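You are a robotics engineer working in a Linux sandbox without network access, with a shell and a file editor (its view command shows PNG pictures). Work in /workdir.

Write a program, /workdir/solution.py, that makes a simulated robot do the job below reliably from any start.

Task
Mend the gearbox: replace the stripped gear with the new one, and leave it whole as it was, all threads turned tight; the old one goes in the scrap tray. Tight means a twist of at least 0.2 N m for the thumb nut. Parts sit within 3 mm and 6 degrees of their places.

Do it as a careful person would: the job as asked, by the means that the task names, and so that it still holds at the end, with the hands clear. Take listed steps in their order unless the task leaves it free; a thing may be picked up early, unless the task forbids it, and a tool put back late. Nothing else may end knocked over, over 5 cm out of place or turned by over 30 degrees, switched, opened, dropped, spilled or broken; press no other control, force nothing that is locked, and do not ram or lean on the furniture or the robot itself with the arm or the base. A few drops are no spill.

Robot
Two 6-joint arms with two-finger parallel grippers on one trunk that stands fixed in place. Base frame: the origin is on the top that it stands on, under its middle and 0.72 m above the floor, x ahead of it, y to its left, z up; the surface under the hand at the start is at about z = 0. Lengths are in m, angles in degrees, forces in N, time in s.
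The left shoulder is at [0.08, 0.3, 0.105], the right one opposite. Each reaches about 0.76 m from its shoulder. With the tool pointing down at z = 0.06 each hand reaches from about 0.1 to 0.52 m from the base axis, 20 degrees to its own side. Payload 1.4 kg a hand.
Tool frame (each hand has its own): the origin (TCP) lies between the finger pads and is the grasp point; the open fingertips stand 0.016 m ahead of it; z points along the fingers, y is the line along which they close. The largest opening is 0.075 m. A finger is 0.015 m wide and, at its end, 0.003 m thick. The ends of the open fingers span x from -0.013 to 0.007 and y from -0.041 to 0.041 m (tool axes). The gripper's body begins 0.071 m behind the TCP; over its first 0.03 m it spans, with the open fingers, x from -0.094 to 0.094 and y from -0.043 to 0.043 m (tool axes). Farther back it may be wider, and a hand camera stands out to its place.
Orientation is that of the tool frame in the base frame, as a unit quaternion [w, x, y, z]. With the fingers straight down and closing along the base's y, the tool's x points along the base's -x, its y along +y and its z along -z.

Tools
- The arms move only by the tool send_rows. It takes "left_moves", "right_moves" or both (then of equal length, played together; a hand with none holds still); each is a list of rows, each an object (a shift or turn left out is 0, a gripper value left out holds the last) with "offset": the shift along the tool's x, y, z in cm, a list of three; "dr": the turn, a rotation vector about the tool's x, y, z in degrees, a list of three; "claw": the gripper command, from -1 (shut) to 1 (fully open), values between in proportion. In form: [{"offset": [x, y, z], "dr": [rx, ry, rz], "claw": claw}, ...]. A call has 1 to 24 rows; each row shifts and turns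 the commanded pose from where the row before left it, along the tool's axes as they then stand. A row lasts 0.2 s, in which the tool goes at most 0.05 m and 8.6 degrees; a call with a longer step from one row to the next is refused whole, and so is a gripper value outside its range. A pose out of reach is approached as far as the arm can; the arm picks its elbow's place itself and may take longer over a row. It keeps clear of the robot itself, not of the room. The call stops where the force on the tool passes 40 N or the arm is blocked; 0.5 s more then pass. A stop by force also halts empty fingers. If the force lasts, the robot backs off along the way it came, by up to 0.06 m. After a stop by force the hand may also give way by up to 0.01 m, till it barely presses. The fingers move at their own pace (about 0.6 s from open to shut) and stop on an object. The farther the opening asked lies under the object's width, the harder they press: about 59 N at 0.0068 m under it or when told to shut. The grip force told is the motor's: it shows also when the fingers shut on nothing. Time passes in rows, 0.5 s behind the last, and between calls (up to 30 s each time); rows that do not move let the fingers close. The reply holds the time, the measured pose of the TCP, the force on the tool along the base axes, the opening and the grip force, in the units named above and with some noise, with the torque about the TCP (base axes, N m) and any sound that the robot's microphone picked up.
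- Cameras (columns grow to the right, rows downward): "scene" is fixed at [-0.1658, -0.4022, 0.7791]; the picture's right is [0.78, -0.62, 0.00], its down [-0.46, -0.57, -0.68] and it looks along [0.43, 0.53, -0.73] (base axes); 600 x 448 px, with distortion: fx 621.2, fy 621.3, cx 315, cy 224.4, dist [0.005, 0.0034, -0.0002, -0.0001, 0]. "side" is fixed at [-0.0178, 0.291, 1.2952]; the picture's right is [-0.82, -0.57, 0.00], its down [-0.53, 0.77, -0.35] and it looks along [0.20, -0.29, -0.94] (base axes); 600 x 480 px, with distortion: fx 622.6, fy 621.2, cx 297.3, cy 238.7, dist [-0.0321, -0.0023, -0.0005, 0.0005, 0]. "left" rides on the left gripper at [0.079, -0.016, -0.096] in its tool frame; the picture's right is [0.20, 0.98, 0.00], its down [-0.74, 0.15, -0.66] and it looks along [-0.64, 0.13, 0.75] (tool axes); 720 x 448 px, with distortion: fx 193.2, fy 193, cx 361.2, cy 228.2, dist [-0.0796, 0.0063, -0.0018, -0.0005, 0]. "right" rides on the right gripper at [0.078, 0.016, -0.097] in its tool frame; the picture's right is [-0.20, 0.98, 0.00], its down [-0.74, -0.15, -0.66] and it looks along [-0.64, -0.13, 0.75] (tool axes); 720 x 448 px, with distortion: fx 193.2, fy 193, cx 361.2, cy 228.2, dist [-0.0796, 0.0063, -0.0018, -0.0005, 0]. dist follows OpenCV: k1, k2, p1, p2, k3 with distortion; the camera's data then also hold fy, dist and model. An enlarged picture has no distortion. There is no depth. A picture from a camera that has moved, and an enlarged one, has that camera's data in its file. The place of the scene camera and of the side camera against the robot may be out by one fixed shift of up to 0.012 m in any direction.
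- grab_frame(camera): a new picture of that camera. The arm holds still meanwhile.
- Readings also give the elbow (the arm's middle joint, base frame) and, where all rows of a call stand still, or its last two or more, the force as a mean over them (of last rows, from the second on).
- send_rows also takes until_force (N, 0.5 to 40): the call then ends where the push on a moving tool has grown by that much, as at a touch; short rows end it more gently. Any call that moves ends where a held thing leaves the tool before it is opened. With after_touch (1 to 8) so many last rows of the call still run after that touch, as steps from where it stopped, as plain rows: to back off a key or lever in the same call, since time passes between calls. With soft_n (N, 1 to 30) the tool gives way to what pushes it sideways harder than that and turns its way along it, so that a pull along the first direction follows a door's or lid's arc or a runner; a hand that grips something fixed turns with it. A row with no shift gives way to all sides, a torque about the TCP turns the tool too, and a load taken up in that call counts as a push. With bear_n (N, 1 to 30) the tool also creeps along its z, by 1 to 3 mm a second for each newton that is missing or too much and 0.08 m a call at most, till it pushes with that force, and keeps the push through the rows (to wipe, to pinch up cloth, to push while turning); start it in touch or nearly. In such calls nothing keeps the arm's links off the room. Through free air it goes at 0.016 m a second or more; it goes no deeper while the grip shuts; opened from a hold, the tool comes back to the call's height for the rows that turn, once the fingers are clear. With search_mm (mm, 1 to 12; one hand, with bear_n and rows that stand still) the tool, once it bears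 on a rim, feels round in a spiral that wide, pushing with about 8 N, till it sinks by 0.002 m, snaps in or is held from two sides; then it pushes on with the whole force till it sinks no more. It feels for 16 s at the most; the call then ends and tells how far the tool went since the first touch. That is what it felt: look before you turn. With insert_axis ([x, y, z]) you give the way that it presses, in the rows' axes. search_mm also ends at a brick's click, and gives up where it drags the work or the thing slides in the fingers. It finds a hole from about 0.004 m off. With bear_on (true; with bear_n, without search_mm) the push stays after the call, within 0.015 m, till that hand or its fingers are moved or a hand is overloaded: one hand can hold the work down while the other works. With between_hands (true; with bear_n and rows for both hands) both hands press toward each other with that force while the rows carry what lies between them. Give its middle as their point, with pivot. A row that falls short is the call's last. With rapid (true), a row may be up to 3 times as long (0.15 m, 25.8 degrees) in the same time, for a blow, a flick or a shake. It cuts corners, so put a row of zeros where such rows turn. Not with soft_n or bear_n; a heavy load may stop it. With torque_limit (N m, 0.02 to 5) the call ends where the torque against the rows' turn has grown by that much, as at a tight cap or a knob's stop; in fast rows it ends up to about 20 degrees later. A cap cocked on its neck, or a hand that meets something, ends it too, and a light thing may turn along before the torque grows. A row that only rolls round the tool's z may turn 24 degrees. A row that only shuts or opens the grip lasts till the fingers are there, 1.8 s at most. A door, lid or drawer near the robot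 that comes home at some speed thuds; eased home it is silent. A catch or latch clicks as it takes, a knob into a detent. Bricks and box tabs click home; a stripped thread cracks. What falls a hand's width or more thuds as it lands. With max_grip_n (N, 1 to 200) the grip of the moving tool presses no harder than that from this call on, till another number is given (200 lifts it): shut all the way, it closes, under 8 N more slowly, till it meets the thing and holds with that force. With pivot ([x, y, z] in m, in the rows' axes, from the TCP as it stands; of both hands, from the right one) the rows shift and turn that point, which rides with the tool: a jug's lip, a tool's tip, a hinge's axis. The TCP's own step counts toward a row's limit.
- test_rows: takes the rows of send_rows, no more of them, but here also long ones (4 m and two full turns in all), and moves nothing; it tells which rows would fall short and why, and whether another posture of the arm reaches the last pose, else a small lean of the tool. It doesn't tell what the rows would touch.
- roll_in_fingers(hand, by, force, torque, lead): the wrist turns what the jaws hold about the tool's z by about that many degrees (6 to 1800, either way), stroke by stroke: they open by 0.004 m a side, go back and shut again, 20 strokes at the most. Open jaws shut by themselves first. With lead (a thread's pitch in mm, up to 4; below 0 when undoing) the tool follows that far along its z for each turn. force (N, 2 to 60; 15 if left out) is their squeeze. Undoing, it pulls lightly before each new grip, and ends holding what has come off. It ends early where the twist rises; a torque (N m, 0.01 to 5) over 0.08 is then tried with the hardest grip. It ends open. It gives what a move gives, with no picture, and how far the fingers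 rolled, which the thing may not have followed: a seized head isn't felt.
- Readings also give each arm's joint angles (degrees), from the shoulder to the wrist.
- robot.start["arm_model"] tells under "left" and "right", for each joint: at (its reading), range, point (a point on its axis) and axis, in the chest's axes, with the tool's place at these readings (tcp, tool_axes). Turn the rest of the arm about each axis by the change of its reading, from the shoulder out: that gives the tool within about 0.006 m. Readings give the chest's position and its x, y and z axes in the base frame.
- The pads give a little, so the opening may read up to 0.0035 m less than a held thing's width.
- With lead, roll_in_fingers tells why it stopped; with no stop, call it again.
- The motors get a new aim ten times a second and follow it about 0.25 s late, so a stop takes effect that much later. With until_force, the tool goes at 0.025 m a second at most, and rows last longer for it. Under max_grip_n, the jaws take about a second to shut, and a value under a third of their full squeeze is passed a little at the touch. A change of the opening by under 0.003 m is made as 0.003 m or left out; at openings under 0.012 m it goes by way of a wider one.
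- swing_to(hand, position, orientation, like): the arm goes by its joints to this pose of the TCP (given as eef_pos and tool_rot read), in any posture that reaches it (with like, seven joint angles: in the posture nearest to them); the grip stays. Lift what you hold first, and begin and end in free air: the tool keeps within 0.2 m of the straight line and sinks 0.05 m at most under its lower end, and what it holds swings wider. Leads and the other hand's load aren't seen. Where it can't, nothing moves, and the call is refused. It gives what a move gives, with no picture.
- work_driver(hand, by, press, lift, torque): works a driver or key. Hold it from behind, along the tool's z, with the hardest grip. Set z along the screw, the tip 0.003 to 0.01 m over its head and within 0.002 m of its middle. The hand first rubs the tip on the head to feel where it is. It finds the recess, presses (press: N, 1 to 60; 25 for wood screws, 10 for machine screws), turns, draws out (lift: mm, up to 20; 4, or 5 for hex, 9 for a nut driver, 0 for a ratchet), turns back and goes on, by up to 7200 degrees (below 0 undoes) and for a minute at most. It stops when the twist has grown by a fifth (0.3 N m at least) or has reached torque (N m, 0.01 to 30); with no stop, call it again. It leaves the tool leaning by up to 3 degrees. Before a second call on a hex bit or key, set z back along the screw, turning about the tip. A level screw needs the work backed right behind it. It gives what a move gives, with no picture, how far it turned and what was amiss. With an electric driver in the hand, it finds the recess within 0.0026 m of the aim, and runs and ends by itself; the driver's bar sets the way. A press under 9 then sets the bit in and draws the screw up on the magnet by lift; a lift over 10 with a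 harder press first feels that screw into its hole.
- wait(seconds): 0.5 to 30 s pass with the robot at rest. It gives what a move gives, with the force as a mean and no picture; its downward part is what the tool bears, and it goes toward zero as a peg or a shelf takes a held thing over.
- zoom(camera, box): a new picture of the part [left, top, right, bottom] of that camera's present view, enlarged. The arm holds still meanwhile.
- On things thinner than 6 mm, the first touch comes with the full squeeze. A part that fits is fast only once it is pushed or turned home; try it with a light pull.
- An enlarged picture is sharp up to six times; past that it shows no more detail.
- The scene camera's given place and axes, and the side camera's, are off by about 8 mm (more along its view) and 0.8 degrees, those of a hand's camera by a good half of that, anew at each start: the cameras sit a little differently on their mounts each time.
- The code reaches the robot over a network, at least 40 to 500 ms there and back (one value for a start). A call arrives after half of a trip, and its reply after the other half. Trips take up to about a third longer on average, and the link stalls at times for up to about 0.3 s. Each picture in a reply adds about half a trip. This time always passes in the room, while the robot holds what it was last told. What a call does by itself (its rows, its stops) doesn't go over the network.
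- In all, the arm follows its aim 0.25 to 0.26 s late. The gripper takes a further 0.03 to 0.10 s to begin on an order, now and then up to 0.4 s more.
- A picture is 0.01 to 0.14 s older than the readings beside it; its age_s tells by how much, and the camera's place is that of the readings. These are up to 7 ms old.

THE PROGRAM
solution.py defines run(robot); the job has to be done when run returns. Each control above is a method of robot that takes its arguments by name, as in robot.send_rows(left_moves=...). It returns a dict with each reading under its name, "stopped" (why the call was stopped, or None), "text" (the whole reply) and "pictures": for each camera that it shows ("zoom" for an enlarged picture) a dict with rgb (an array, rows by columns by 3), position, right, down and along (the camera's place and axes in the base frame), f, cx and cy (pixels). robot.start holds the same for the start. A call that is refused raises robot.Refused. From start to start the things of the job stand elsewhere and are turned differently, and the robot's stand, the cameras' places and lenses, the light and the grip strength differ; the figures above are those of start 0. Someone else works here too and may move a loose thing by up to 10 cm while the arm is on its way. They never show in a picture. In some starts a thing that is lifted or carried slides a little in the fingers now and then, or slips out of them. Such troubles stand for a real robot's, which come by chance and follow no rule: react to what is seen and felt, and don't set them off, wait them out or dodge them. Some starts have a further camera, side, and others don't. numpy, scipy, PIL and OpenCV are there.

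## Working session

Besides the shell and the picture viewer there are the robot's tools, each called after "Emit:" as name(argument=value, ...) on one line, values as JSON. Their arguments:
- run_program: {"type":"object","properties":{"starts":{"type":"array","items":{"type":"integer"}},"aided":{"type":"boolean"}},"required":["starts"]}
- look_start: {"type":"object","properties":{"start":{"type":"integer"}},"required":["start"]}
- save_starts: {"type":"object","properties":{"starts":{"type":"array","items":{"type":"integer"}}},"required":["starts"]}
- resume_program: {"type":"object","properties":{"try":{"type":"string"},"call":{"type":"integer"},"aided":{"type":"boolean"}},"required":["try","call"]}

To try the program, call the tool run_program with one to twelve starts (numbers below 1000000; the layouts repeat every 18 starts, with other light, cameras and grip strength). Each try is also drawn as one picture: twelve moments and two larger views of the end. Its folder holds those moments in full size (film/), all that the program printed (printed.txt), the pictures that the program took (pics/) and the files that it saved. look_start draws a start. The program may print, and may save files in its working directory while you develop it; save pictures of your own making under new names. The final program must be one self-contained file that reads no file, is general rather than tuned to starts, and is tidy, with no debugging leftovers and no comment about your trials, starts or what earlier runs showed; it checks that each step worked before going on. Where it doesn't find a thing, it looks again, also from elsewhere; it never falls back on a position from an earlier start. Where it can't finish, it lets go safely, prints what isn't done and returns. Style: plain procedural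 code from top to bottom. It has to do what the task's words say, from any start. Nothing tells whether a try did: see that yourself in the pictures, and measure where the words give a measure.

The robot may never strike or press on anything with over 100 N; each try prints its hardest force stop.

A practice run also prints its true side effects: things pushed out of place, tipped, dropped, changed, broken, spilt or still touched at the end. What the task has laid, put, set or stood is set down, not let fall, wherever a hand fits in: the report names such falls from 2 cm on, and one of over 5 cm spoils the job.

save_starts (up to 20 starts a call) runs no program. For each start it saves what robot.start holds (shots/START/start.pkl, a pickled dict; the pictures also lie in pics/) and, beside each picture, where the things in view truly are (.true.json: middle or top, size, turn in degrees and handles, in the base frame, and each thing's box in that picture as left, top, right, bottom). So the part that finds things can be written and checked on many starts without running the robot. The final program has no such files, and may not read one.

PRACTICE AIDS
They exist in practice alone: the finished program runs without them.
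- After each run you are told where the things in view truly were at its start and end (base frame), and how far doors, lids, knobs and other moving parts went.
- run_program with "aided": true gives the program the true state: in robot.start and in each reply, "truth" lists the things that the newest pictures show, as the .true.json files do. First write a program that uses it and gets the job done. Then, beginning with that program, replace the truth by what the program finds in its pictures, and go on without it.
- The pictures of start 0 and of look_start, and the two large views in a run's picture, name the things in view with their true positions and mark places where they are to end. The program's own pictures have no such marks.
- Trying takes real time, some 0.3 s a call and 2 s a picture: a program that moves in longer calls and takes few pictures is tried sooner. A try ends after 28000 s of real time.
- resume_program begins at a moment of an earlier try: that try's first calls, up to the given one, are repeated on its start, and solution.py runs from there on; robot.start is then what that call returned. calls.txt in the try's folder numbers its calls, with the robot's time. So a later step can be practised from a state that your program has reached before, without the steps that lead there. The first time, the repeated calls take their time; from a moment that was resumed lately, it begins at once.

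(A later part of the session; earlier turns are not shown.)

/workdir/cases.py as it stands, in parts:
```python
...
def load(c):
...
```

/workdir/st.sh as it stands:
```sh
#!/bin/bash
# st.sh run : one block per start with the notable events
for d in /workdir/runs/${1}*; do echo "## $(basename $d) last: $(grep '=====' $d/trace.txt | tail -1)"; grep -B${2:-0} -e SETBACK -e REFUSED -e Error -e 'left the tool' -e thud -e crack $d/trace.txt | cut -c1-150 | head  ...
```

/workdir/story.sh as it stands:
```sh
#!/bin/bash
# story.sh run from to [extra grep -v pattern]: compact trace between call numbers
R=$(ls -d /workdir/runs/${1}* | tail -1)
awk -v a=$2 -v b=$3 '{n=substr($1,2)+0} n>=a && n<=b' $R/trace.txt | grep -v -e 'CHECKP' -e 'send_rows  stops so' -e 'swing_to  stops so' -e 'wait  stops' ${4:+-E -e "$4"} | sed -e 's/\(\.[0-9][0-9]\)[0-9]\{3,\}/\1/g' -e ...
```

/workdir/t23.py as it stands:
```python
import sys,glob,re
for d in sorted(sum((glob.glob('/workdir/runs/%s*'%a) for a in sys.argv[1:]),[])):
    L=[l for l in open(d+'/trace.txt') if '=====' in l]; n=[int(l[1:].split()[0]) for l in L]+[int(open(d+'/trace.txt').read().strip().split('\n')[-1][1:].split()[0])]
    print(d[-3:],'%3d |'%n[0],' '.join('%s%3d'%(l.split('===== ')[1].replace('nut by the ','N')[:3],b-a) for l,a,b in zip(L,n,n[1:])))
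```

Emit:
run_program(starts=[256,257,258,259,260,261,262,263], aided=true)

```text
start 256: the program ran to its end; ended at 1399 s after 941 calls; force stops 0; side effects: none; picture: runs/047_start256/film.png
truly, at the start (base frame, m): gearbox base middle [0.316, -0.17, 0.038], turned -76.0 degrees; output gear middle [0.331, -0.228, 0.054], turned -76.0 degrees; spacer middle [0.31, -0.146, 0.019], turned -76.0 degrees; gear middle [0.176, -0.063, 0.016], turned 59.0 degrees; blue gear middle [0.31, -0.146, 0.04], turned -76.0 degrees; pillar middle [0.289, -0.061, 0.035], turned -76.0 degrees; pillar middle [0.344, -0.279, 0.035], turned -76.0 degrees; gearbox cover middle [0.316, -0.17, 0.063], turned -76.0 degrees; shaft collar middle [0.331, -0.228, 0.068], turned -76.0 degrees; thumb nut middle [0.289, -0.061, 0.07], turned -76.0 degrees; thumb nut middle [0.344, -0.279, 0.07], turned -76.0 degrees; winch motor middle [0.3, -0.105, 0.082], turned -76.0 degrees; spool middle [0.331, -0.228, 0.088], turned -76.0 degrees; stripped gear middle [0.321, -0.187, 0.03], turned -76.0 degrees; scrap tray top [0.324, 0.16, 0.004], turned -87.0 degrees; scrap tray middle [0.324, 0.16, 0.015], turned -87.0 degrees
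truly, at the end (base frame, m): gearbox base middle [0.315, -0.17, 0.038], turned -76.0 degrees; output gear middle [0.33, -0.229, 0.054], turned -76.0 degrees; spacer middle [0.309, -0.146, 0.019], turned -76.0 degrees; gear middle [0.32, -0.188, 0.03], turned -14.0 degrees; blue gear middle [0.309, -0.146, 0.04], turned -76.0 degrees; pillar middle [0.288, -0.061, 0.035], turned -76.0 degrees; pillar middle [0.342, -0.279, 0.035], turned -76.0 degrees; gearbox cover middle [0.315, -0.17, 0.063], turned -76.0 degrees; shaft collar middle [0.33, -0.229, 0.068], turned -76.0 degrees; thumb nut middle [0.288, -0.061, 0.07], turned 19.0 degrees; thumb nut middle [0.342, -0.279, 0.07], turned -76.0 degrees; winch motor middle [0.299, -0.105, 0.082], turned -76.0 degrees; spool middle [0.33, -0.229, 0.088], turned -76.0 degrees; stripped gear middle [0.323, 0.158, 0.02], turned 122.0 degrees; scrap tray top [0.324, 0.16, 0.004], turned -87.0 degrees; scrap tray middle [0.324, 0.16, 0.015], turned -87.0 degrees
The gearbox is mended, and the stripped gear lies in the scrap tray.

start 257: the program ran to its end; ended at 2504 s after 1548 calls; force stops 0; side effects: none; picture: runs/047_start257/film.png
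truly, at the start (base frame, m): gearbox base middle [0.211, 0.024, 0.038], turned -143.0 degrees; output gear middle [0.162, -0.012, 0.054], turned -143.0 degrees; gear middle [0.255, -0.28, 0.016], turned -46.0 degrees; blue gear middle [0.23, 0.038, 0.04], turned -143.0 degrees; pillar middle [0.3, 0.091, 0.035], turned -143.0 degrees; pillar middle [0.121, -0.043, 0.035], turned -143.0 degrees; gearbox cover middle [0.211, 0.024, 0.063], turned -143.0 degrees; thumb nut middle [0.3, 0.091, 0.07], turned -143.0 degrees; thumb nut middle [0.121, -0.043, 0.07], turned -143.0 degrees; winch motor middle [0.264, 0.064, 0.082], turned -143.0 degrees; spool middle [0.162, -0.012, 0.088], turned -143.0 degrees; stripped gear middle [0.196, 0.013, 0.03], turned -143.0 degrees; scrap tray top [0.274, 0.31, 0.004], turned -87.0 degrees; scrap tray middle [0.274, 0.31, 0.015], turned -87.0 degrees; leaflet middle [0.467, 0.009, 0.133], turned -86.0 degrees
truly, at the end (base frame, m): gearbox base middle [0.209, 0.021, 0.038], turned -147.0 degrees; output gear middle [0.158, -0.012, 0.054], turned -143.0 degrees; gear middle [0.194, 0.011, 0.03], turned 168.0 degrees; blue gear middle [0.229, 0.035, 0.04], turned -148.0 degrees; spacer middle [0.194, 0.011, 0.05], turned -147.0 degrees; pillar middle [0.302, 0.082, 0.035], turned -147.0 degrees; pillar middle [0.115, -0.039, 0.035], turned -147.0 degrees; gearbox cover middle [0.208, 0.021, 0.063], turned -147.0 degrees; thumb nut middle [0.303, 0.082, 0.07], turned -163.0 degrees; thumb nut middle [0.115, -0.04, 0.07], turned 104.0 degrees; winch motor middle [0.264, 0.058, 0.082], turned -146.0 degrees; spool middle [0.158, -0.012, 0.088], turned -143.0 degrees; stripped gear middle [0.272, 0.31, 0.02], turned 121.0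 degrees; scrap tray top [0.274, 0.31, 0.004], turned -87.0 degrees; scrap tray middle [0.274, 0.31, 0.015], turned -87.0 degrees
The gearbox is mended, and the stripped gear lies in the scrap tray.

start 258: the program ran to its end; ended at 1523 s after 991 calls; force stops 0; side effects: none; picture: runs/047_start258/film.png
truly, at the start (base frame, m): gearbox base middle [0.203, -0.041, 0.038], turned -80.0 degrees; output gear middle [0.213, -0.1, 0.054], turned -80.0 degrees; spacer middle [0.198, -0.017, 0.019], turned -80.0 degrees; gear middle [0.258, -0.254, 0.016], turned -114.0 degrees; blue gear middle [0.198, -0.017, 0.04], turned -80.0 degrees; pillar middle [0.183, 0.07, 0.035], turned -80.0 degrees; pillar middle [0.222, -0.151, 0.035], turned -80.0 degrees; gearbox cover middle [0.203, -0.041, 0.063], turned -80.0 degrees; shaft collar middle [0.213, -0.1, 0.068], turned -80.0 degrees; thumb nut middle [0.183, 0.07, 0.07], turned -80.0 degrees; thumb nut middle [0.222, -0.151, 0.07], turned -80.0 degrees; winch motor middle [0.191, 0.025, 0.082], turned -80.0 degrees; spool middle [0.213, -0.1, 0.088], turned -80.0 degrees; stripped gear middle [0.206, -0.058, 0.03], turned -80.0 degrees; scrap tray top [0.324, 0.26, 0.004], turned -87.0 degrees; scrap tray middle [0.324, 0.26, 0.015], turned -87.0 degrees
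truly, at the end (base frame, m): gearbox base middle [0.202, -0.041, 0.038], turned -79.0 degrees; output gear middle [0.213, -0.1, 0.054], turned -81.0 degrees; spacer middle [0.197, -0.017, 0.019], turned -82.0 degrees; gear middle [0.205, -0.058, 0.03], turned 170.0 degrees; blue gear middle [0.197, -0.017, 0.04], turned -78.0 degrees; pillar middle [0.18, 0.069, 0.035], turned -79.0 degrees; pillar middle [0.223, -0.15, 0.035], turned -79.0 degrees; gearbox cover middle [0.202, -0.041, 0.063], turned -79.0 degrees; shaft collar middle [0.214, -0.1, 0.068], turned 121.0 degrees; thumb nut middle [0.18, 0.069, 0.07], turned -138.0 degrees; thumb nut middle [0.223, -0.151, 0.07], turned -151.0 degrees; winch motor middle [0.189, 0.024, 0.082], turned -79.0 degrees; spool middle [0.213, -0.1, 0.088], turned -81.0 degrees; stripped gear middle [0.323, 0.26, 0.02], turned 115.0 degrees; scrap tray top [0.324, 0.26, 0.004], turned -87.0 degrees; scrap tray middle [0.324, 0.26, 0.015], turned -87.0 degrees
The gearbox is mended, and the stripped gear lies in the scrap tray.

start 259: the program ran to its end; ended at 1567 s after 959 calls; force stops 0; side effects: none; picture: runs/047_start259/film.png
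truly, at the start (base frame, m): gearbox base middle [0.235, 0.003, 0.038], turned -119.0 degrees; output gear middle [0.205, -0.05, 0.054], turned -119.0 degrees; gear middle [0.239, -0.266, 0.016], turned -180.0 degrees; blue gear middle [0.247, 0.024, 0.04], turned -119.0 degrees; pillar middle [0.289, 0.101, 0.035], turned -119.0 degrees; pillar middle [0.18, -0.095, 0.035], turned -119.0 degrees; gearbox cover middle [0.235, 0.003, 0.063], turned -119.0 degrees; thumb nut middle [0.289, 0.101, 0.07], turned -119.0 degrees; thumb nut middle [0.18, -0.095, 0.07], turned -119.0 degrees; winch motor middle [0.267, 0.061, 0.082], turned -119.0 degrees; spool middle [0.205, -0.05, 0.088], turned -119.0 degrees; stripped gear middle [0.226, -0.013, 0.03], turned -119.0 degrees; scrap tray top [0.324, 0.26, 0.004], turned -87.0 degrees; scrap tray middle [0.324, 0.26, 0.015], turned -87.0 degrees; leaflet middle [0.554, -0.106, 0.133], turned -81.0 degrees
truly, at the end (base frame, m): gearbox base middle [0.237, 0.0, 0.038], turned -120.0 degrees; output gear middle [0.207, -0.051, 0.054], turned -120.0 degrees; gear middle [0.228, -0.015, 0.03], turned 59.0 degrees; blue gear middle [0.25, 0.022, 0.04], turned -121.0 degrees; spacer middle [0.228, -0.015, 0.05], turned -121.0 degrees; pillar middle [0.181, -0.096, 0.035], turned -120.0 degrees; gearbox cover middle [0.237, 0.0, 0.063], turned -120.0 degrees; thumb nut middle [0.294, 0.097, 0.07], turned 89.0 degrees; thumb nut middle [0.181, -0.096, 0.07], turned 26.0 degrees; winch motor middle [0.271, 0.058, 0.082], turned -120.0 degrees; spool middle [0.207, -0.051, 0.088], turned -119.0 degrees; stripped gear middle [0.323, 0.261, 0.02], turned 121.0 degrees; scrap tray top [0.324, 0.26, 0.004], turned -87.0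 degrees; scrap tray middle [0.324, 0.26, 0.015], turned -87.0 degrees
The gearbox is mended, and the stripped gear lies in the scrap tray.

start 260: the program ran to its end; ended at 1470 s after 795 calls; force stops 0; side effects: none; picture: runs/047_start260/film.png
truly, at the start (base frame, m): gearbox base middle [0.362, 0.04, 0.038], turned -134.0 degrees; output gear middle [0.32, -0.003, 0.054], turned -134.0 degrees; spacer middle [0.379, 0.057, 0.019], turned -134.0 degrees; gear middle [0.188, -0.177, 0.016], turned -138.0 degrees; blue gear middle [0.379, 0.057, 0.04], turned -134.0 degrees; spacer middle [0.35, 0.027, 0.05], turned -134.0 degrees; pillar middle [0.44, 0.12, 0.035], turned -134.0 degrees; pillar middle [0.284, -0.041, 0.035], turned -134.0 degrees; gearbox cover middle [0.362, 0.04, 0.063], turned -134.0 degrees; shaft collar middle [0.32, -0.003, 0.068], turned -134.0 degrees; thumb nut middle [0.44, 0.12, 0.07], turned -134.0 degrees; thumb nut middle [0.284, -0.041, 0.07], turned -134.0 degrees; winch motor middle [0.409, 0.088, 0.082], turned -134.0 degrees; spool middle [0.32, -0.003, 0.088], turned -134.0 degrees; stripped gear middle [0.35, 0.027, 0.03], turned -134.0 degrees; scrap tray top [0.249, 0.306, 0.004], turned 4.0 degrees
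truly, at the end (base frame, m): gearbox base middle [0.364, 0.042, 0.038], turned -134.0 degrees; output gear middle [0.322, -0.001, 0.054], turned -134.0 degrees; spacer middle [0.381, 0.06, 0.019], turned -134.0 degrees; gear middle [0.188, -0.177, 0.016], turned -138.0 degrees; blue gear middle [0.381, 0.06, 0.04], turned -134.0 degrees; spacer middle [0.352, 0.029, 0.05], turned -134.0 degrees; pillar middle [0.441, 0.123, 0.035], turned -134.0 degrees; pillar middle [0.286, -0.039, 0.035], turned -134.0 degrees; gearbox cover middle [0.364, 0.042, 0.063], turned -134.0 degrees; shaft collar middle [0.27, -0.136, 0.005], turned -1.0 degrees; thumb nut middle [0.453, 0.122, 0.076], turned -81.0 degrees; thumb nut middle [0.286, -0.039, 0.07], turned -134.0 degrees; winch motor middle [0.419, 0.385, 0.048], turned -22.0 degrees; spool middle [0.209, -0.083, 0.013], turned 29.0 degrees; stripped gear middle [0.352, 0.029, 0.03], turned -134.0 degrees; scrap tray top [0.249, 0.306, 0.004], turned 4.0 degrees
Stopped: the nut by the motor is not where it was. Not done: nut by the motor to the table, nut by the spool to the table, cover to the table, spacer to the table, blue gear to the table, stripped gear to the tray, new gear to the box, blue gear to the box, spacer to the box, cover to the box, nut by the motor to the box, nut by the spool to the box, collar to the box, motor to the box, spool to the box.

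start 261: the program ran to its end; ended at 1806 s after 1056 calls; force stops 0; side effects: none; picture: runs/047_start261/film.png
truly, at the start (base frame, m): gearbox base middle [0.256, -0.044, 0.038], turned -118.0 degrees; output gear middle [0.228, -0.097, 0.054], turned -118.0 degrees; gear middle [0.427, -0.307, 0.016], turned -48.0 degrees; blue gear middle [0.268, -0.022, 0.04], turned -118.0 degrees; pillar middle [0.309, 0.055, 0.035], turned -118.0 degrees; pillar middle [0.204, -0.143, 0.035], turned -118.0 degrees; gearbox cover middle [0.256, -0.044, 0.063], turned -118.0 degrees; shaft collar middle [0.228, -0.097, 0.068], turned -118.0 degrees; thumb nut middle [0.309, 0.055, 0.07], turned -118.0 degrees; thumb nut middle [0.204, -0.143, 0.07], turned -118.0 degrees; winch motor middle [0.288, 0.015, 0.082], turned -118.0 degrees; spool middle [0.228, -0.097, 0.088], turned -118.0 degrees; stripped gear middle [0.248, -0.06, 0.03], turned -118.0 degrees; scrap tray top [0.324, 0.26, 0.004], turned -87.0 degrees; scrap tray middle [0.324, 0.26, 0.015], turned -87.0 degrees; leaflet middle [0.538, 0.025, 0.133], turned -93.0 degrees
truly, at the end (base frame, m): gearbox base middle [0.255, -0.043, 0.038], turned -118.0 degrees; output gear middle [0.227, -0.096, 0.054], turned -117.0 degrees; gear middle [0.247, -0.058, 0.03], turned -147.0 degrees; blue gear middle [0.267, -0.021, 0.04], turned -141.0 degrees; spacer middle [0.247, -0.058, 0.05], turned -108.0 degrees; pillar middle [0.307, 0.056, 0.035], turned -118.0 degrees; pillar middle [0.203, -0.142, 0.035], turned -118.0 degrees; gearbox cover middle [0.255, -0.043, 0.063], turned -118.0 degrees; shaft collar middle [0.227, -0.096, 0.068], turned -116.0 degrees; thumb nut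 middle [0.308, 0.056, 0.07], turned -2.0 degrees; thumb nut middle [0.203, -0.142, 0.07], turned -78.0 degrees; winch motor middle [0.286, 0.016, 0.082], turned -119.0 degrees; spool middle [0.227, -0.096, 0.088], turned -117.0 degrees; stripped gear middle [0.324, 0.262, 0.02], turned 116.0 degrees; scrap tray top [0.324, 0.26, 0.004], turned -87.0 degrees; scrap tray middle [0.324, 0.26, 0.015], turned -87.0 degrees
The gearbox is mended, and the stripped gear lies in the scrap tray.

start 262: the program ran to its end; ended at 1693 s after 956 calls; force stops 0; side effects: none; picture: runs/047_start262/film.png
truly, at the start (base frame, m): gearbox base middle [0.2, -0.009, 0.038], turned -109.0 degrees; output gear middle [0.18, -0.066, 0.054], turned -109.0 degrees; gear middle [0.284, -0.214, 0.016], turned 152.0 degrees; blue gear middle [0.208, 0.014, 0.04], turned -109.0 degrees; pillar middle [0.163, -0.115, 0.035], turned -109.0 degrees; gearbox cover middle [0.2, -0.009, 0.063], turned -109.0 degrees; thumb nut middle [0.237, 0.096, 0.07], turned -109.0 degrees; thumb nut middle [0.163, -0.115, 0.07], turned -109.0 degrees; winch motor middle [0.222, 0.054, 0.082], turned -109.0 degrees; spool middle [0.18, -0.066, 0.088], turned -109.0 degrees; stripped gear middle [0.194, -0.026, 0.03], turned -109.0 degrees; scrap tray top [0.324, 0.26, 0.004], turned -87.0 degrees; leaflet middle [0.53, -0.197, 0.133], turned -109.0 degrees; scrap tray middle [0.324, 0.26, 0.015], turned -87.0 degrees
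truly, at the end (base frame, m): gearbox base middle [0.205, -0.011, 0.038], turned -112.0 degrees; output gear middle [0.182, -0.067, 0.054], turned -112.0 degrees; gear middle [0.198, -0.027, 0.03], turned 42.0 degrees; blue gear middle [0.214, 0.012, 0.04], turned -112.0 degrees; spacer middle [0.198, -0.028, 0.05], turned -102.0 degrees; pillar middle [0.247, 0.093, 0.035], turned -112.0 degrees; gearbox cover middle [0.204, -0.011, 0.063], turned -112.0 degrees; shaft collar middle [0.182, -0.067, 0.068], turned -112.0 degrees; thumb nut middle [0.247, 0.093, 0.07], turned -141.0 degrees; thumb nut middle [0.163, -0.115, 0.07], turned -88.0 degrees; winch motor middle [0.23, 0.051, 0.082], turned -112.0 degrees; spool middle [0.182, -0.067, 0.088], turned -111.0 degrees; stripped gear middle [0.322, 0.263, 0.02], turned 115.0 degrees; scrap tray top [0.324, 0.26, 0.004], turned -87.0 degrees; scrap tray middle [0.324, 0.26, 0.015], turned -87.0 degrees; leaflet middle [0.53, -0.197, 0.133], turned -109.0 degrees
The gearbox is mended, and the stripped gear lies in the scrap tray.

start 263: the program ran to its end; ended at 2008 s after 1216 calls; force stops 0; side effects: none; picture: runs/047_start263/film.png
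truly, at the start (base frame, m): gearbox base middle [0.324, 0.014, 0.038], turned -109.0 degrees; output gear middle [0.304, -0.043, 0.054], turned -109.0 degrees; spacer middle [0.332, 0.037, 0.019], turned -109.0 degrees; gear middle [0.347, -0.265, 0.016], turned 147.0 degrees; blue gear middle [0.332, 0.037, 0.04], turned -109.0 degrees; pillar middle [0.36, 0.12, 0.035], turned -109.0 degrees; pillar middle [0.288, -0.092, 0.035], turned -109.0 degrees; gearbox cover middle [0.324, 0.014, 0.063], turned -109.0 degrees; shaft collar middle [0.304, -0.043, 0.068], turned -109.0 degrees; thumb nut middle [0.36, 0.12, 0.07], turned -109.0 degrees; thumb nut middle [0.288, -0.092, 0.07], turned -109.0 degrees; winch motor middle [0.345, 0.077, 0.082], turned -109.0 degrees; spool middle [0.304, -0.043, 0.088], turned -109.0 degrees; stripped gear middle [0.318, -0.003, 0.03], turned -109.0 degrees; scrap tray top [0.324, 0.26, 0.004], turned -87.0 degrees; scrap tray middle [0.324, 0.26, 0.015], turned -87.0 degrees
truly, at the end (base frame, m): gearbox base middle [0.326, 0.017, 0.038], turned -109.0 degrees; output gear middle [0.306, -0.04, 0.054], turned -107.0 degrees; spacer middle [0.334, 0.04, 0.019], turned -111.0 degrees; gear middle [0.32, 0.0, 0.03], turned 33.0 degrees; blue gear middle [0.334, 0.04, 0.04], turned -108.0 degrees; pillar middle [0.288, -0.089, 0.035], turned -109.0 degrees; gearbox cover middle [0.326, 0.017, 0.063], turned -109.0 degrees; shaft collar middle [0.305, -0.04, 0.068], turned -109.0 degrees; thumb nut middle [0.363, 0.122, 0.07], turned 31.0 degrees; thumb nut middle [0.289, -0.089, 0.07], turned 26.0 degrees; winch motor middle [0.348, 0.08, 0.082], turned -109.0 degrees; spool middle [0.306, -0.04, 0.088], turned -107.0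 degrees; stripped gear middle [0.322, 0.263, 0.02], turned 91.0 degrees; scrap tray top [0.324, 0.26, 0.004], turned -87.0 degrees; scrap tray middle [0.324, 0.26, 0.015], turned -87.0 degrees
The gearbox is mended, and the stripped gear lies in the scrap tray.
```

```bash
cd /workdir; ./st.sh 047 0 6; python3 t23.py 047 | cut -c1-200; python3 t22.py 047; tail -qn1 runs/047*/printed.txt | cut -c1-150
```

```text
## 047_start256 last: [900 1343s] ===== spool box
[409 645s] SETBACK the new gear is not where it was
## 047_start257 last: [1492 2389s] ===== spool box
## 047_start258 last: [948 1463s] ===== spool box
[834 1288s] SETBACK the collar is not where it was
--
[850 1314s] SETBACK the left hand does not get to the collar
--
[908 1406s] send_rows stopped in row 4 (left hand): the held thing left the tool; the commanded pose is now the measured one stopped in row 4 (left ha
[908 1406s] SETBACK the motor has left the fingers
## 047_start259 last: [912 1483s] ===== spool box
## 047_start260 last: [136 245s] ===== nut by the motor table
[339 557s] swing_to stopped (left hand): the held thing left the tool; the commanded pose is now the measured one stopped (left hand): the held thing 
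[339 557s] SETBACK the nut by the motor has left the fingers
--
[357 587s] SETBACK the nut by the motor is not where it was
--
[386 647s] SETBACK the nut by the motor is not where it was
## 047_start261 last: [1010 1723s] ===== spool box
[389 728s] send_rows stopped in row 2 (right hand): the held thing left the tool; the commanded pose is now the measured one stopped in row 2 (right h
[389 728s] SETBACK the blue gear has left the fingers
--
[588 1021s] SETBACK the nut by the motor has left the fingers
## 047_start262 last: [911 1620s] ===== spool box
[573 1026s] SETBACK the nut by the motor is not where it was
## 047_start263 last: [1168 1930s] ===== spool box
256  54 | spo 24 mot 25 col 22 Nmo 89 Nsp 93 cov 24 spa 21 blu 23 str 28 new 53 blu 31 spa 26 cov 35 Nmo137 Nsp150 col 33 mot 32 spo 40
257  57 | spo 25 mot 25 col 29 Nmo268 Nsp169 cov 24 spa 24 blu 28 str 28 new 40 blu 37 spa 30 cov 36 Nmo332 Nsp254 col 37 mot 49 spo 54
258  54 | spo 24 mot 26 col 25 Nmo 94 Nsp109 cov 26 spa 21 blu 28 str 31 new 34 blu 32 spa 32 cov 30 Nmo131 Nsp132 col 64 mot 55 spo 42
259  54 | spo 28 mot 26 col 28 Nmo 96 Nsp112 cov 26 spa 24 blu 26 str 30 new 33 blu 31 spa 29 cov 34 Nmo130 Nsp136 col 31 mot 38 spo 45
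260  56 | spo 24 mot 29 col 27 Nmo658
261  54 | spo 28 mot 27 col 24 Nmo 96 Nsp 88 cov 28 spa 25 blu 51 str 32 new 35 blu 29 spa 25 cov 35 Nmo166 Nsp146 col 28 mot 93 spo 44
262  54 | spo 25 mot 28 col 28 Nmo 93 Nsp 94 cov 28 spa 26 blu 29 str 30 new 36 blu 32 spa 28 cov 37 Nmo143 Nsp133 col 29 mot 38 spo 44
263  57 | spo 23 mot 30 col 28 Nmo189 Nsp104 cov 26 spa 27 blu 28 str 32 new 37 blu 44 spa 32 cov 34 Nmo249 Nsp150 col 34 mot 44 spo 47
256 motor 5 1 11 10@0 30@4 19@5 28@8 27@10 34@13 35@15 36@18
256 spool -2 -2 -5 -5 0 1 10 21 27@0 38@1 42@3
257 motor -1 5 5 0 2 10 27 28@0 22@1 37@3 40@5
257 spool 3 4 17 21@0 21@3 29@5 27@8 30@10 36@13 35@14 28@15
258 motor 5 4 11 15@0 32@3 22@5 21@8 33@11 36@13 39@16 39@18b-1
258 spool -1 0 13 16@0 21@3 21@5 27@7 28@10 35@12 40@15 44@17
259 motor 0 3 8 14 10@0 15@3 24@5 36@8 33@11 37@14 43@16
259 spool 0 -3 0 3 9 19 24@0 27@2 26@4 48@7 37@10
261 motor -6 -3 0 -6 9 36 21@0 29@2 35@4 32@6 34@7
261 spool 2 1 1 1 19 22@0 26@3 25@5 28@7 43@10 44@12
262 motor 0 0 -4 -2 -3 3 7 21 27@0 40@3 40@6
262 spool -4 -3 0 -2 6 18 21@0 23@3 32@5 42@7 45@8
263 motor 0 12 9@0 10@3 16@5 16@8 24@11 16@13 33@16 34@18 53@21
263 spool -2 -4 0 0 4 8 36 28@0 31@3 36@5b-1 37@7b-1
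The gearbox is mended, and the stripped gear lies in the scrap tray.
The gearbox is mended, and the stripped gear lies in the scrap tray.
The gearbox is mended, and the stripped gear lies in the scrap tray.
The gearbox is mended, and the stripped gear lies in the scrap tray.
Stopped: the nut by the motor is not where it was. Not done: nut by the motor to the table, nut by the spool to the table, cover to the table, spacer 
The gearbox is mended, and the stripped gear lies in the scrap tray.
The gearbox is mended, and the stripped gear lies in the scrap tray.
The gearbox is mended, and the stripped gear lies in the scrap tray.
```

```bash
cd /workdir; ./story.sh 047_start260 318 392 'travel|spot|look_at_box' | cut -c1-130 | head -60; python3 - <<'E'
import pickle
log=pickle.load(open('/workdir/runs/047_start260/log.pkl','rb'))
last=None
for e in log:
    if 'reply' in e and e['n']>325:
        for t in e['reply'].get('truth') or []:
            if t['name']=='thumb nut' and t['centre'][0]>.35 and (t['centre'],t['tilt'])!=last: last=(t['centre'],t['tilt']); print(e['n'],last,t['foot_top_z'])
E
```

```text
[318] pull 0.21 [-10.6 2.8 -2. ]
[323] fit look_at_seat:nut by the motor p323 share 0.66 good 79 [ 0.05 0.42 0.01 -0.04 -0.15 -1.73]
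[323] fit look_at_seat:nut by the motor p323 share 0.67 good 80 [ 0.06 0.4 2.94 -0.09 -0.05 -1.74]
[323] fit look_at_seat:nut by the motor p323 share 0.66 good 79 [ 0.04 0.43 -2.96 -0.02 -0.16 -1.72]
[323] fit look_at_seat:nut by the motor p323 share 0.10 good 12 [-0.12 0.54 -0.19 -0.27 -0.2 -0.95]
[323] rise nut by the motor 5.57 0.67
[323] regrip [-1.34 -2.12 1.63 0.35 -0.41 -2.2 ]
[327] pull 0.46 [-9.8 2.6 -1.2]
[332] fit look_at_seat:nut by the motor p332 share 0.69 good 82 [ 0.06 0.27 0.06 -0.13 -0.14 -2.3 ]
[332] fit look_at_seat:nut by the motor p332 share 0.68 good 81 [ 0.09 0.26 3.03 -0.15 -0.15 -2.29]
[332] fit look_at_seat:nut by the motor p332 share 0.69 good 82 [ 0.05 0.28 -2.92 -0.11 -0.13 -2.3 ]
[332] fit look_at_seat:nut by the motor p332 share 0.10 good 12 [ 0.15 0.1 1.24 0. 0.2 -1.31]
[332] rise nut by the motor 5.88 0.68
[332] regrip [-1.12 -1.63 2.98 0.25 -0.55 -2.28]
[336] pull 5.78 [ 0.1 0.1 -0.2]
[337] draw nut by the motor 0.011 [-1.89 5.17 23.88 1.34 0.2 -0.88] [-7.9 3.4 -2.4]
[338] fit look_in_hand:nut by the motor p338 share 0.11 good 12 [ 0.04 -1.23 -1.77 -0.31 -0.32 1.08]
[338] fit look_in_hand:nut by the motor p338 share 0.19 good 19 [-5.75 -3.98 -5.03 2.34 -0.09 12.27]
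[338] fit look_in_hand:nut by the motor p338 share 0.13 good 13 [-5.36 -5.13 -4.41 0.67 -0.97 1.34]
[338] fit look_in_hand:nut by the motor p338 share 0.16 good 14 [-7.12 0.75 3.32 -1.3 -0.25 0.21]
[338] fit look_in_hand:nut by the motor p338 share 0.21 good 21 [-6.62 -4.14 -3.14 -0.18 1.55 -7.62]
[338] fit look_in_hand:nut by the motor p338 share 0.21 good 21 [-5.49 -3.73 -0.79 5.46 -2.98 11.73]
[338] fit look_in_hand:nut by the motor p338 share 0.20 good 21 [-6.82 -4.9 -4.93 -1.48 4.06 -0.51]
[339] swing_to stopped (left hand): the held thing left the tool; the commanded pose is now the measured one stopped (left hand): 
[339] SETBACK the nut by the motor has left the fingers
[346] fit look_at_seat:nut by the motor p346 share 0.32 good 38 [ 0.8 0.38 0.25 -0.36 0.24 9.9 ]
[346] fit look_at_seat:nut by the motor p346 share 0.28 good 33 [-0.02 -0.06 -2. -0.08 -0.06 -1.55]
[346] fit look_at_seat:nut by the motor p346 share 0.34 good 40 [-0.32 -0.16 2.47 0.26 0.04 -3.59]
[346] fit look_at_seat:nut by the motor p346 share 0.36 good 42 [-0.35 -0.22 -1.42 0.28 0.01 -4.12]
[354] fit fit_any_way:nut by the motor p354 share 0.58 good 133 [ 0.45 0.25 -0. -0.03 -0.04 0.9 ]
[354] fit fit_any_way:nut by the motor p354 share 0.58 good 132 [-0.81 -2.21 0.02 0.55 7.12 0.95]
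[354] fit fit_any_way:nut by the motor p354 share 0.42 good 96 [ 3.38 -0.4 -0.58 0.2 -0.31 -2.4 ]
[354] fit fit_any_way:nut by the motor p354 share 0.41 good 95 [ 5.59 -0.09 0.06 0.82 -6.99 -5.24]
[354] fit fit_any_way:nut by the motor p354 share 0.21 good 48 [ 4.27 -0.44 0.42 0.52 1.94 -3.67]
[354] fit fit_any_way:nut by the motor p354 share 0.21 good 49 [ 4.48 -0.57 0.55 0.96 -0.41 -4.97]
[354] fit fit_any_way:nut by the motor p354 share 0.19 good 43 [-0.62 -0.91 0.76 -1.77 -0.44 2.88]
[354] fit fit_any_way:nut by the motor p354 share 0.18 good 39 [-1.56 -1.02 0.83 -0.95 0.12 0.41]
[354] fit fit_any_way:nut by the motor p354 share 0.19 good 43 [ 3.75 1.69 0.06 1.09 -2.28 1.71]
[354] fit fit_any_way:nut by the motor p354 share 0.18 good 40 [ 0.7 -0.31 0.07 -0.56 -0.41 5.64]
[354] fit fit_any_way:nut by the motor p354 share 0.17 good 37 [ 2.3 -1.46 -1.61 -1.2 0.59 0.15]
[354] fit fit_any_way:nut by the motor p354 share 0.15 good 33 [ 1.51 -1.68 -1.23 -0.45 0.11 0.38]
[354] fit fit_any_way:nut by the motor p354 share 0.17 good 39 [-1.14 -0.97 -0.39 0.26 1.22 -1.8 ]
[354] fit fit_any_way:nut by the motor p354 share 0.18 good 40 [-0.96 -0.9 -0.39 0.09 0.15 -0.13]
[354] fit fit_any_way:nut by the motor p354 share 0.15 good 35 [ 0.43 -0.14 -3.7 -0.34 0.7 5.88]
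[354] fit fit_any_way:nut by the motor p354 share 0.15 good 35 [-0.74 -0.14 -3.71 -0.28 -0.02 5.09]
[354] fit fit_any_way:nut by the motor p354 share 0.15 good 34 [ 1.16 -0.16 2.01 0.66 -0.15 1.99]
[354] fit fit_any_way:nut by the motor p354 share 0.16 good 36 [ 2.2 -1.07 2.02 0.02 -0.93 5.59]
[354] fit fit_any_way:nut by the motor p354 share 0.13 good 29 [-0.3 -0.42 -0.11 -1.48 -1.98 -1.04]
[354] fit fit_any_way:nut by the motor p354 share 0.12 good 28 [ 0.44 -0.33 0.08 -0.58 -1. -0.4 ]
[354] any way nut by the motor p354 tilt 97 share 0.58 merit 51 low -3 clear 100 colour 0.32 [ 327.81 -514.62 12.18]
[354] any way nut by the motor p354 tilt 82 share 0.42 merit 22 low -5 clear 100 colour 0.35 [ 328.21 -528.71 7.44]
[354] FOUND nut by the motor [ 327.81 -514.62 12.18] 97.24 0.57 50.54
[354] PICK UP nut by the motor 17.50 104.00
[356] lag 0.03 2.64
[357] fit look_at_part:nut by the motor p357 share 0.15 good 35 [ 0.39 -3.9 -13.05 1.5 -2.68 -1.96]
[357] SETBACK the nut by the motor is not where it was
[371] fit fit_any_way:nut by the motor p371 share 0.14 good 24 [-0.64 -0.33 -1.45 -0.91 3.82 0.72]
[371] fit fit_any_way:nut by the motor p371 share 0.12 good 21 [-1.75 -0.94 0.73 1.31 0.32 0.07]
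[371] fit fit_any_way:nut by the motor p371 share 0.13 good 30 [-0.87 0.63 2.39 0.01 -1.8 1.53]
[371] fit fit_any_way:nut by the motor p371 share 0.11 good 25 [-2.11 -3.1 2.05 -0.69 -0.07 1.45]
326 ([0.442, 0.123, 0.076], 1) [0.069, 0.083]
327 ([0.442, 0.122, 0.076], 1) [0.069, 0.083]
329 ([0.441, 0.123, 0.076], 0) [0.069, 0.083]
335 ([0.442, 0.123, 0.081], 0) [0.073, 0.088]
336 ([0.443, 0.123, 0.086], 0) [0.079, 0.093]
337 ([0.447, 0.121, 0.098], 1) [0.091, 0.105]
338 ([0.453, 0.122, 0.076], 48) [0.058, 0.093]
```

```bash
cd /workdir; ls; wc -l src/*.py; cat build.sh
```

```text
X3.pkl
__pycache__
an.py
an2.py
build.sh
bundle.py
bundle2.py
bundleE.pkl
cases.py
dev
dr.py
draw.py
ed.py
ex.py
exp_base.py
fing.pkl
fing.py
jumps.py
kin.py
kp.py
lay.py
lows.py
model0.py
model_p.json
model_t.txt
mont.py
old
phase.py
pics
plansim.py
plot.py
probe2.pkl
probe3.pkl
rs.sh
runs
rz.py
shots
show.py
slips.py
solution.py
src
st.sh
start0
story.sh
sv.py
t1.py
t10.py
t11.py
t12.py
t13.py
t14.py
t15.py
t16.py
t17.py
t18.py
t19.py
t2.py
t20.py
t21.py
t22.py
t23.py
t24.py
t25.py
t26.py
t27.py
t28.py
t29.py
t3.py
t4.py
t5.py
t6.py
t7.py
t8.py
t9.py
tab.py
tr.sh
tt.py
v
vis.py
   132 src/a_geom.py
   102 src/b_shapes.py
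   133 src/c_parts.py
   149 src/d_vision.py
   103 src/da_colour.py
   484 src/e_arm.py
   259 src/f_plan.py
   154 src/fa_find.py
   209 src/fb_lost.py
   242 src/g_work.py
    70 src/ga_stand.py
   201 src/h_fit.py
   144 src/j_main.py
  2382 total
#!/bin/bash
# build.sh [dev files...]
cd /workdir; cat src/*.py "$@" > solution.py; python3 -m py_compile solution.py
```

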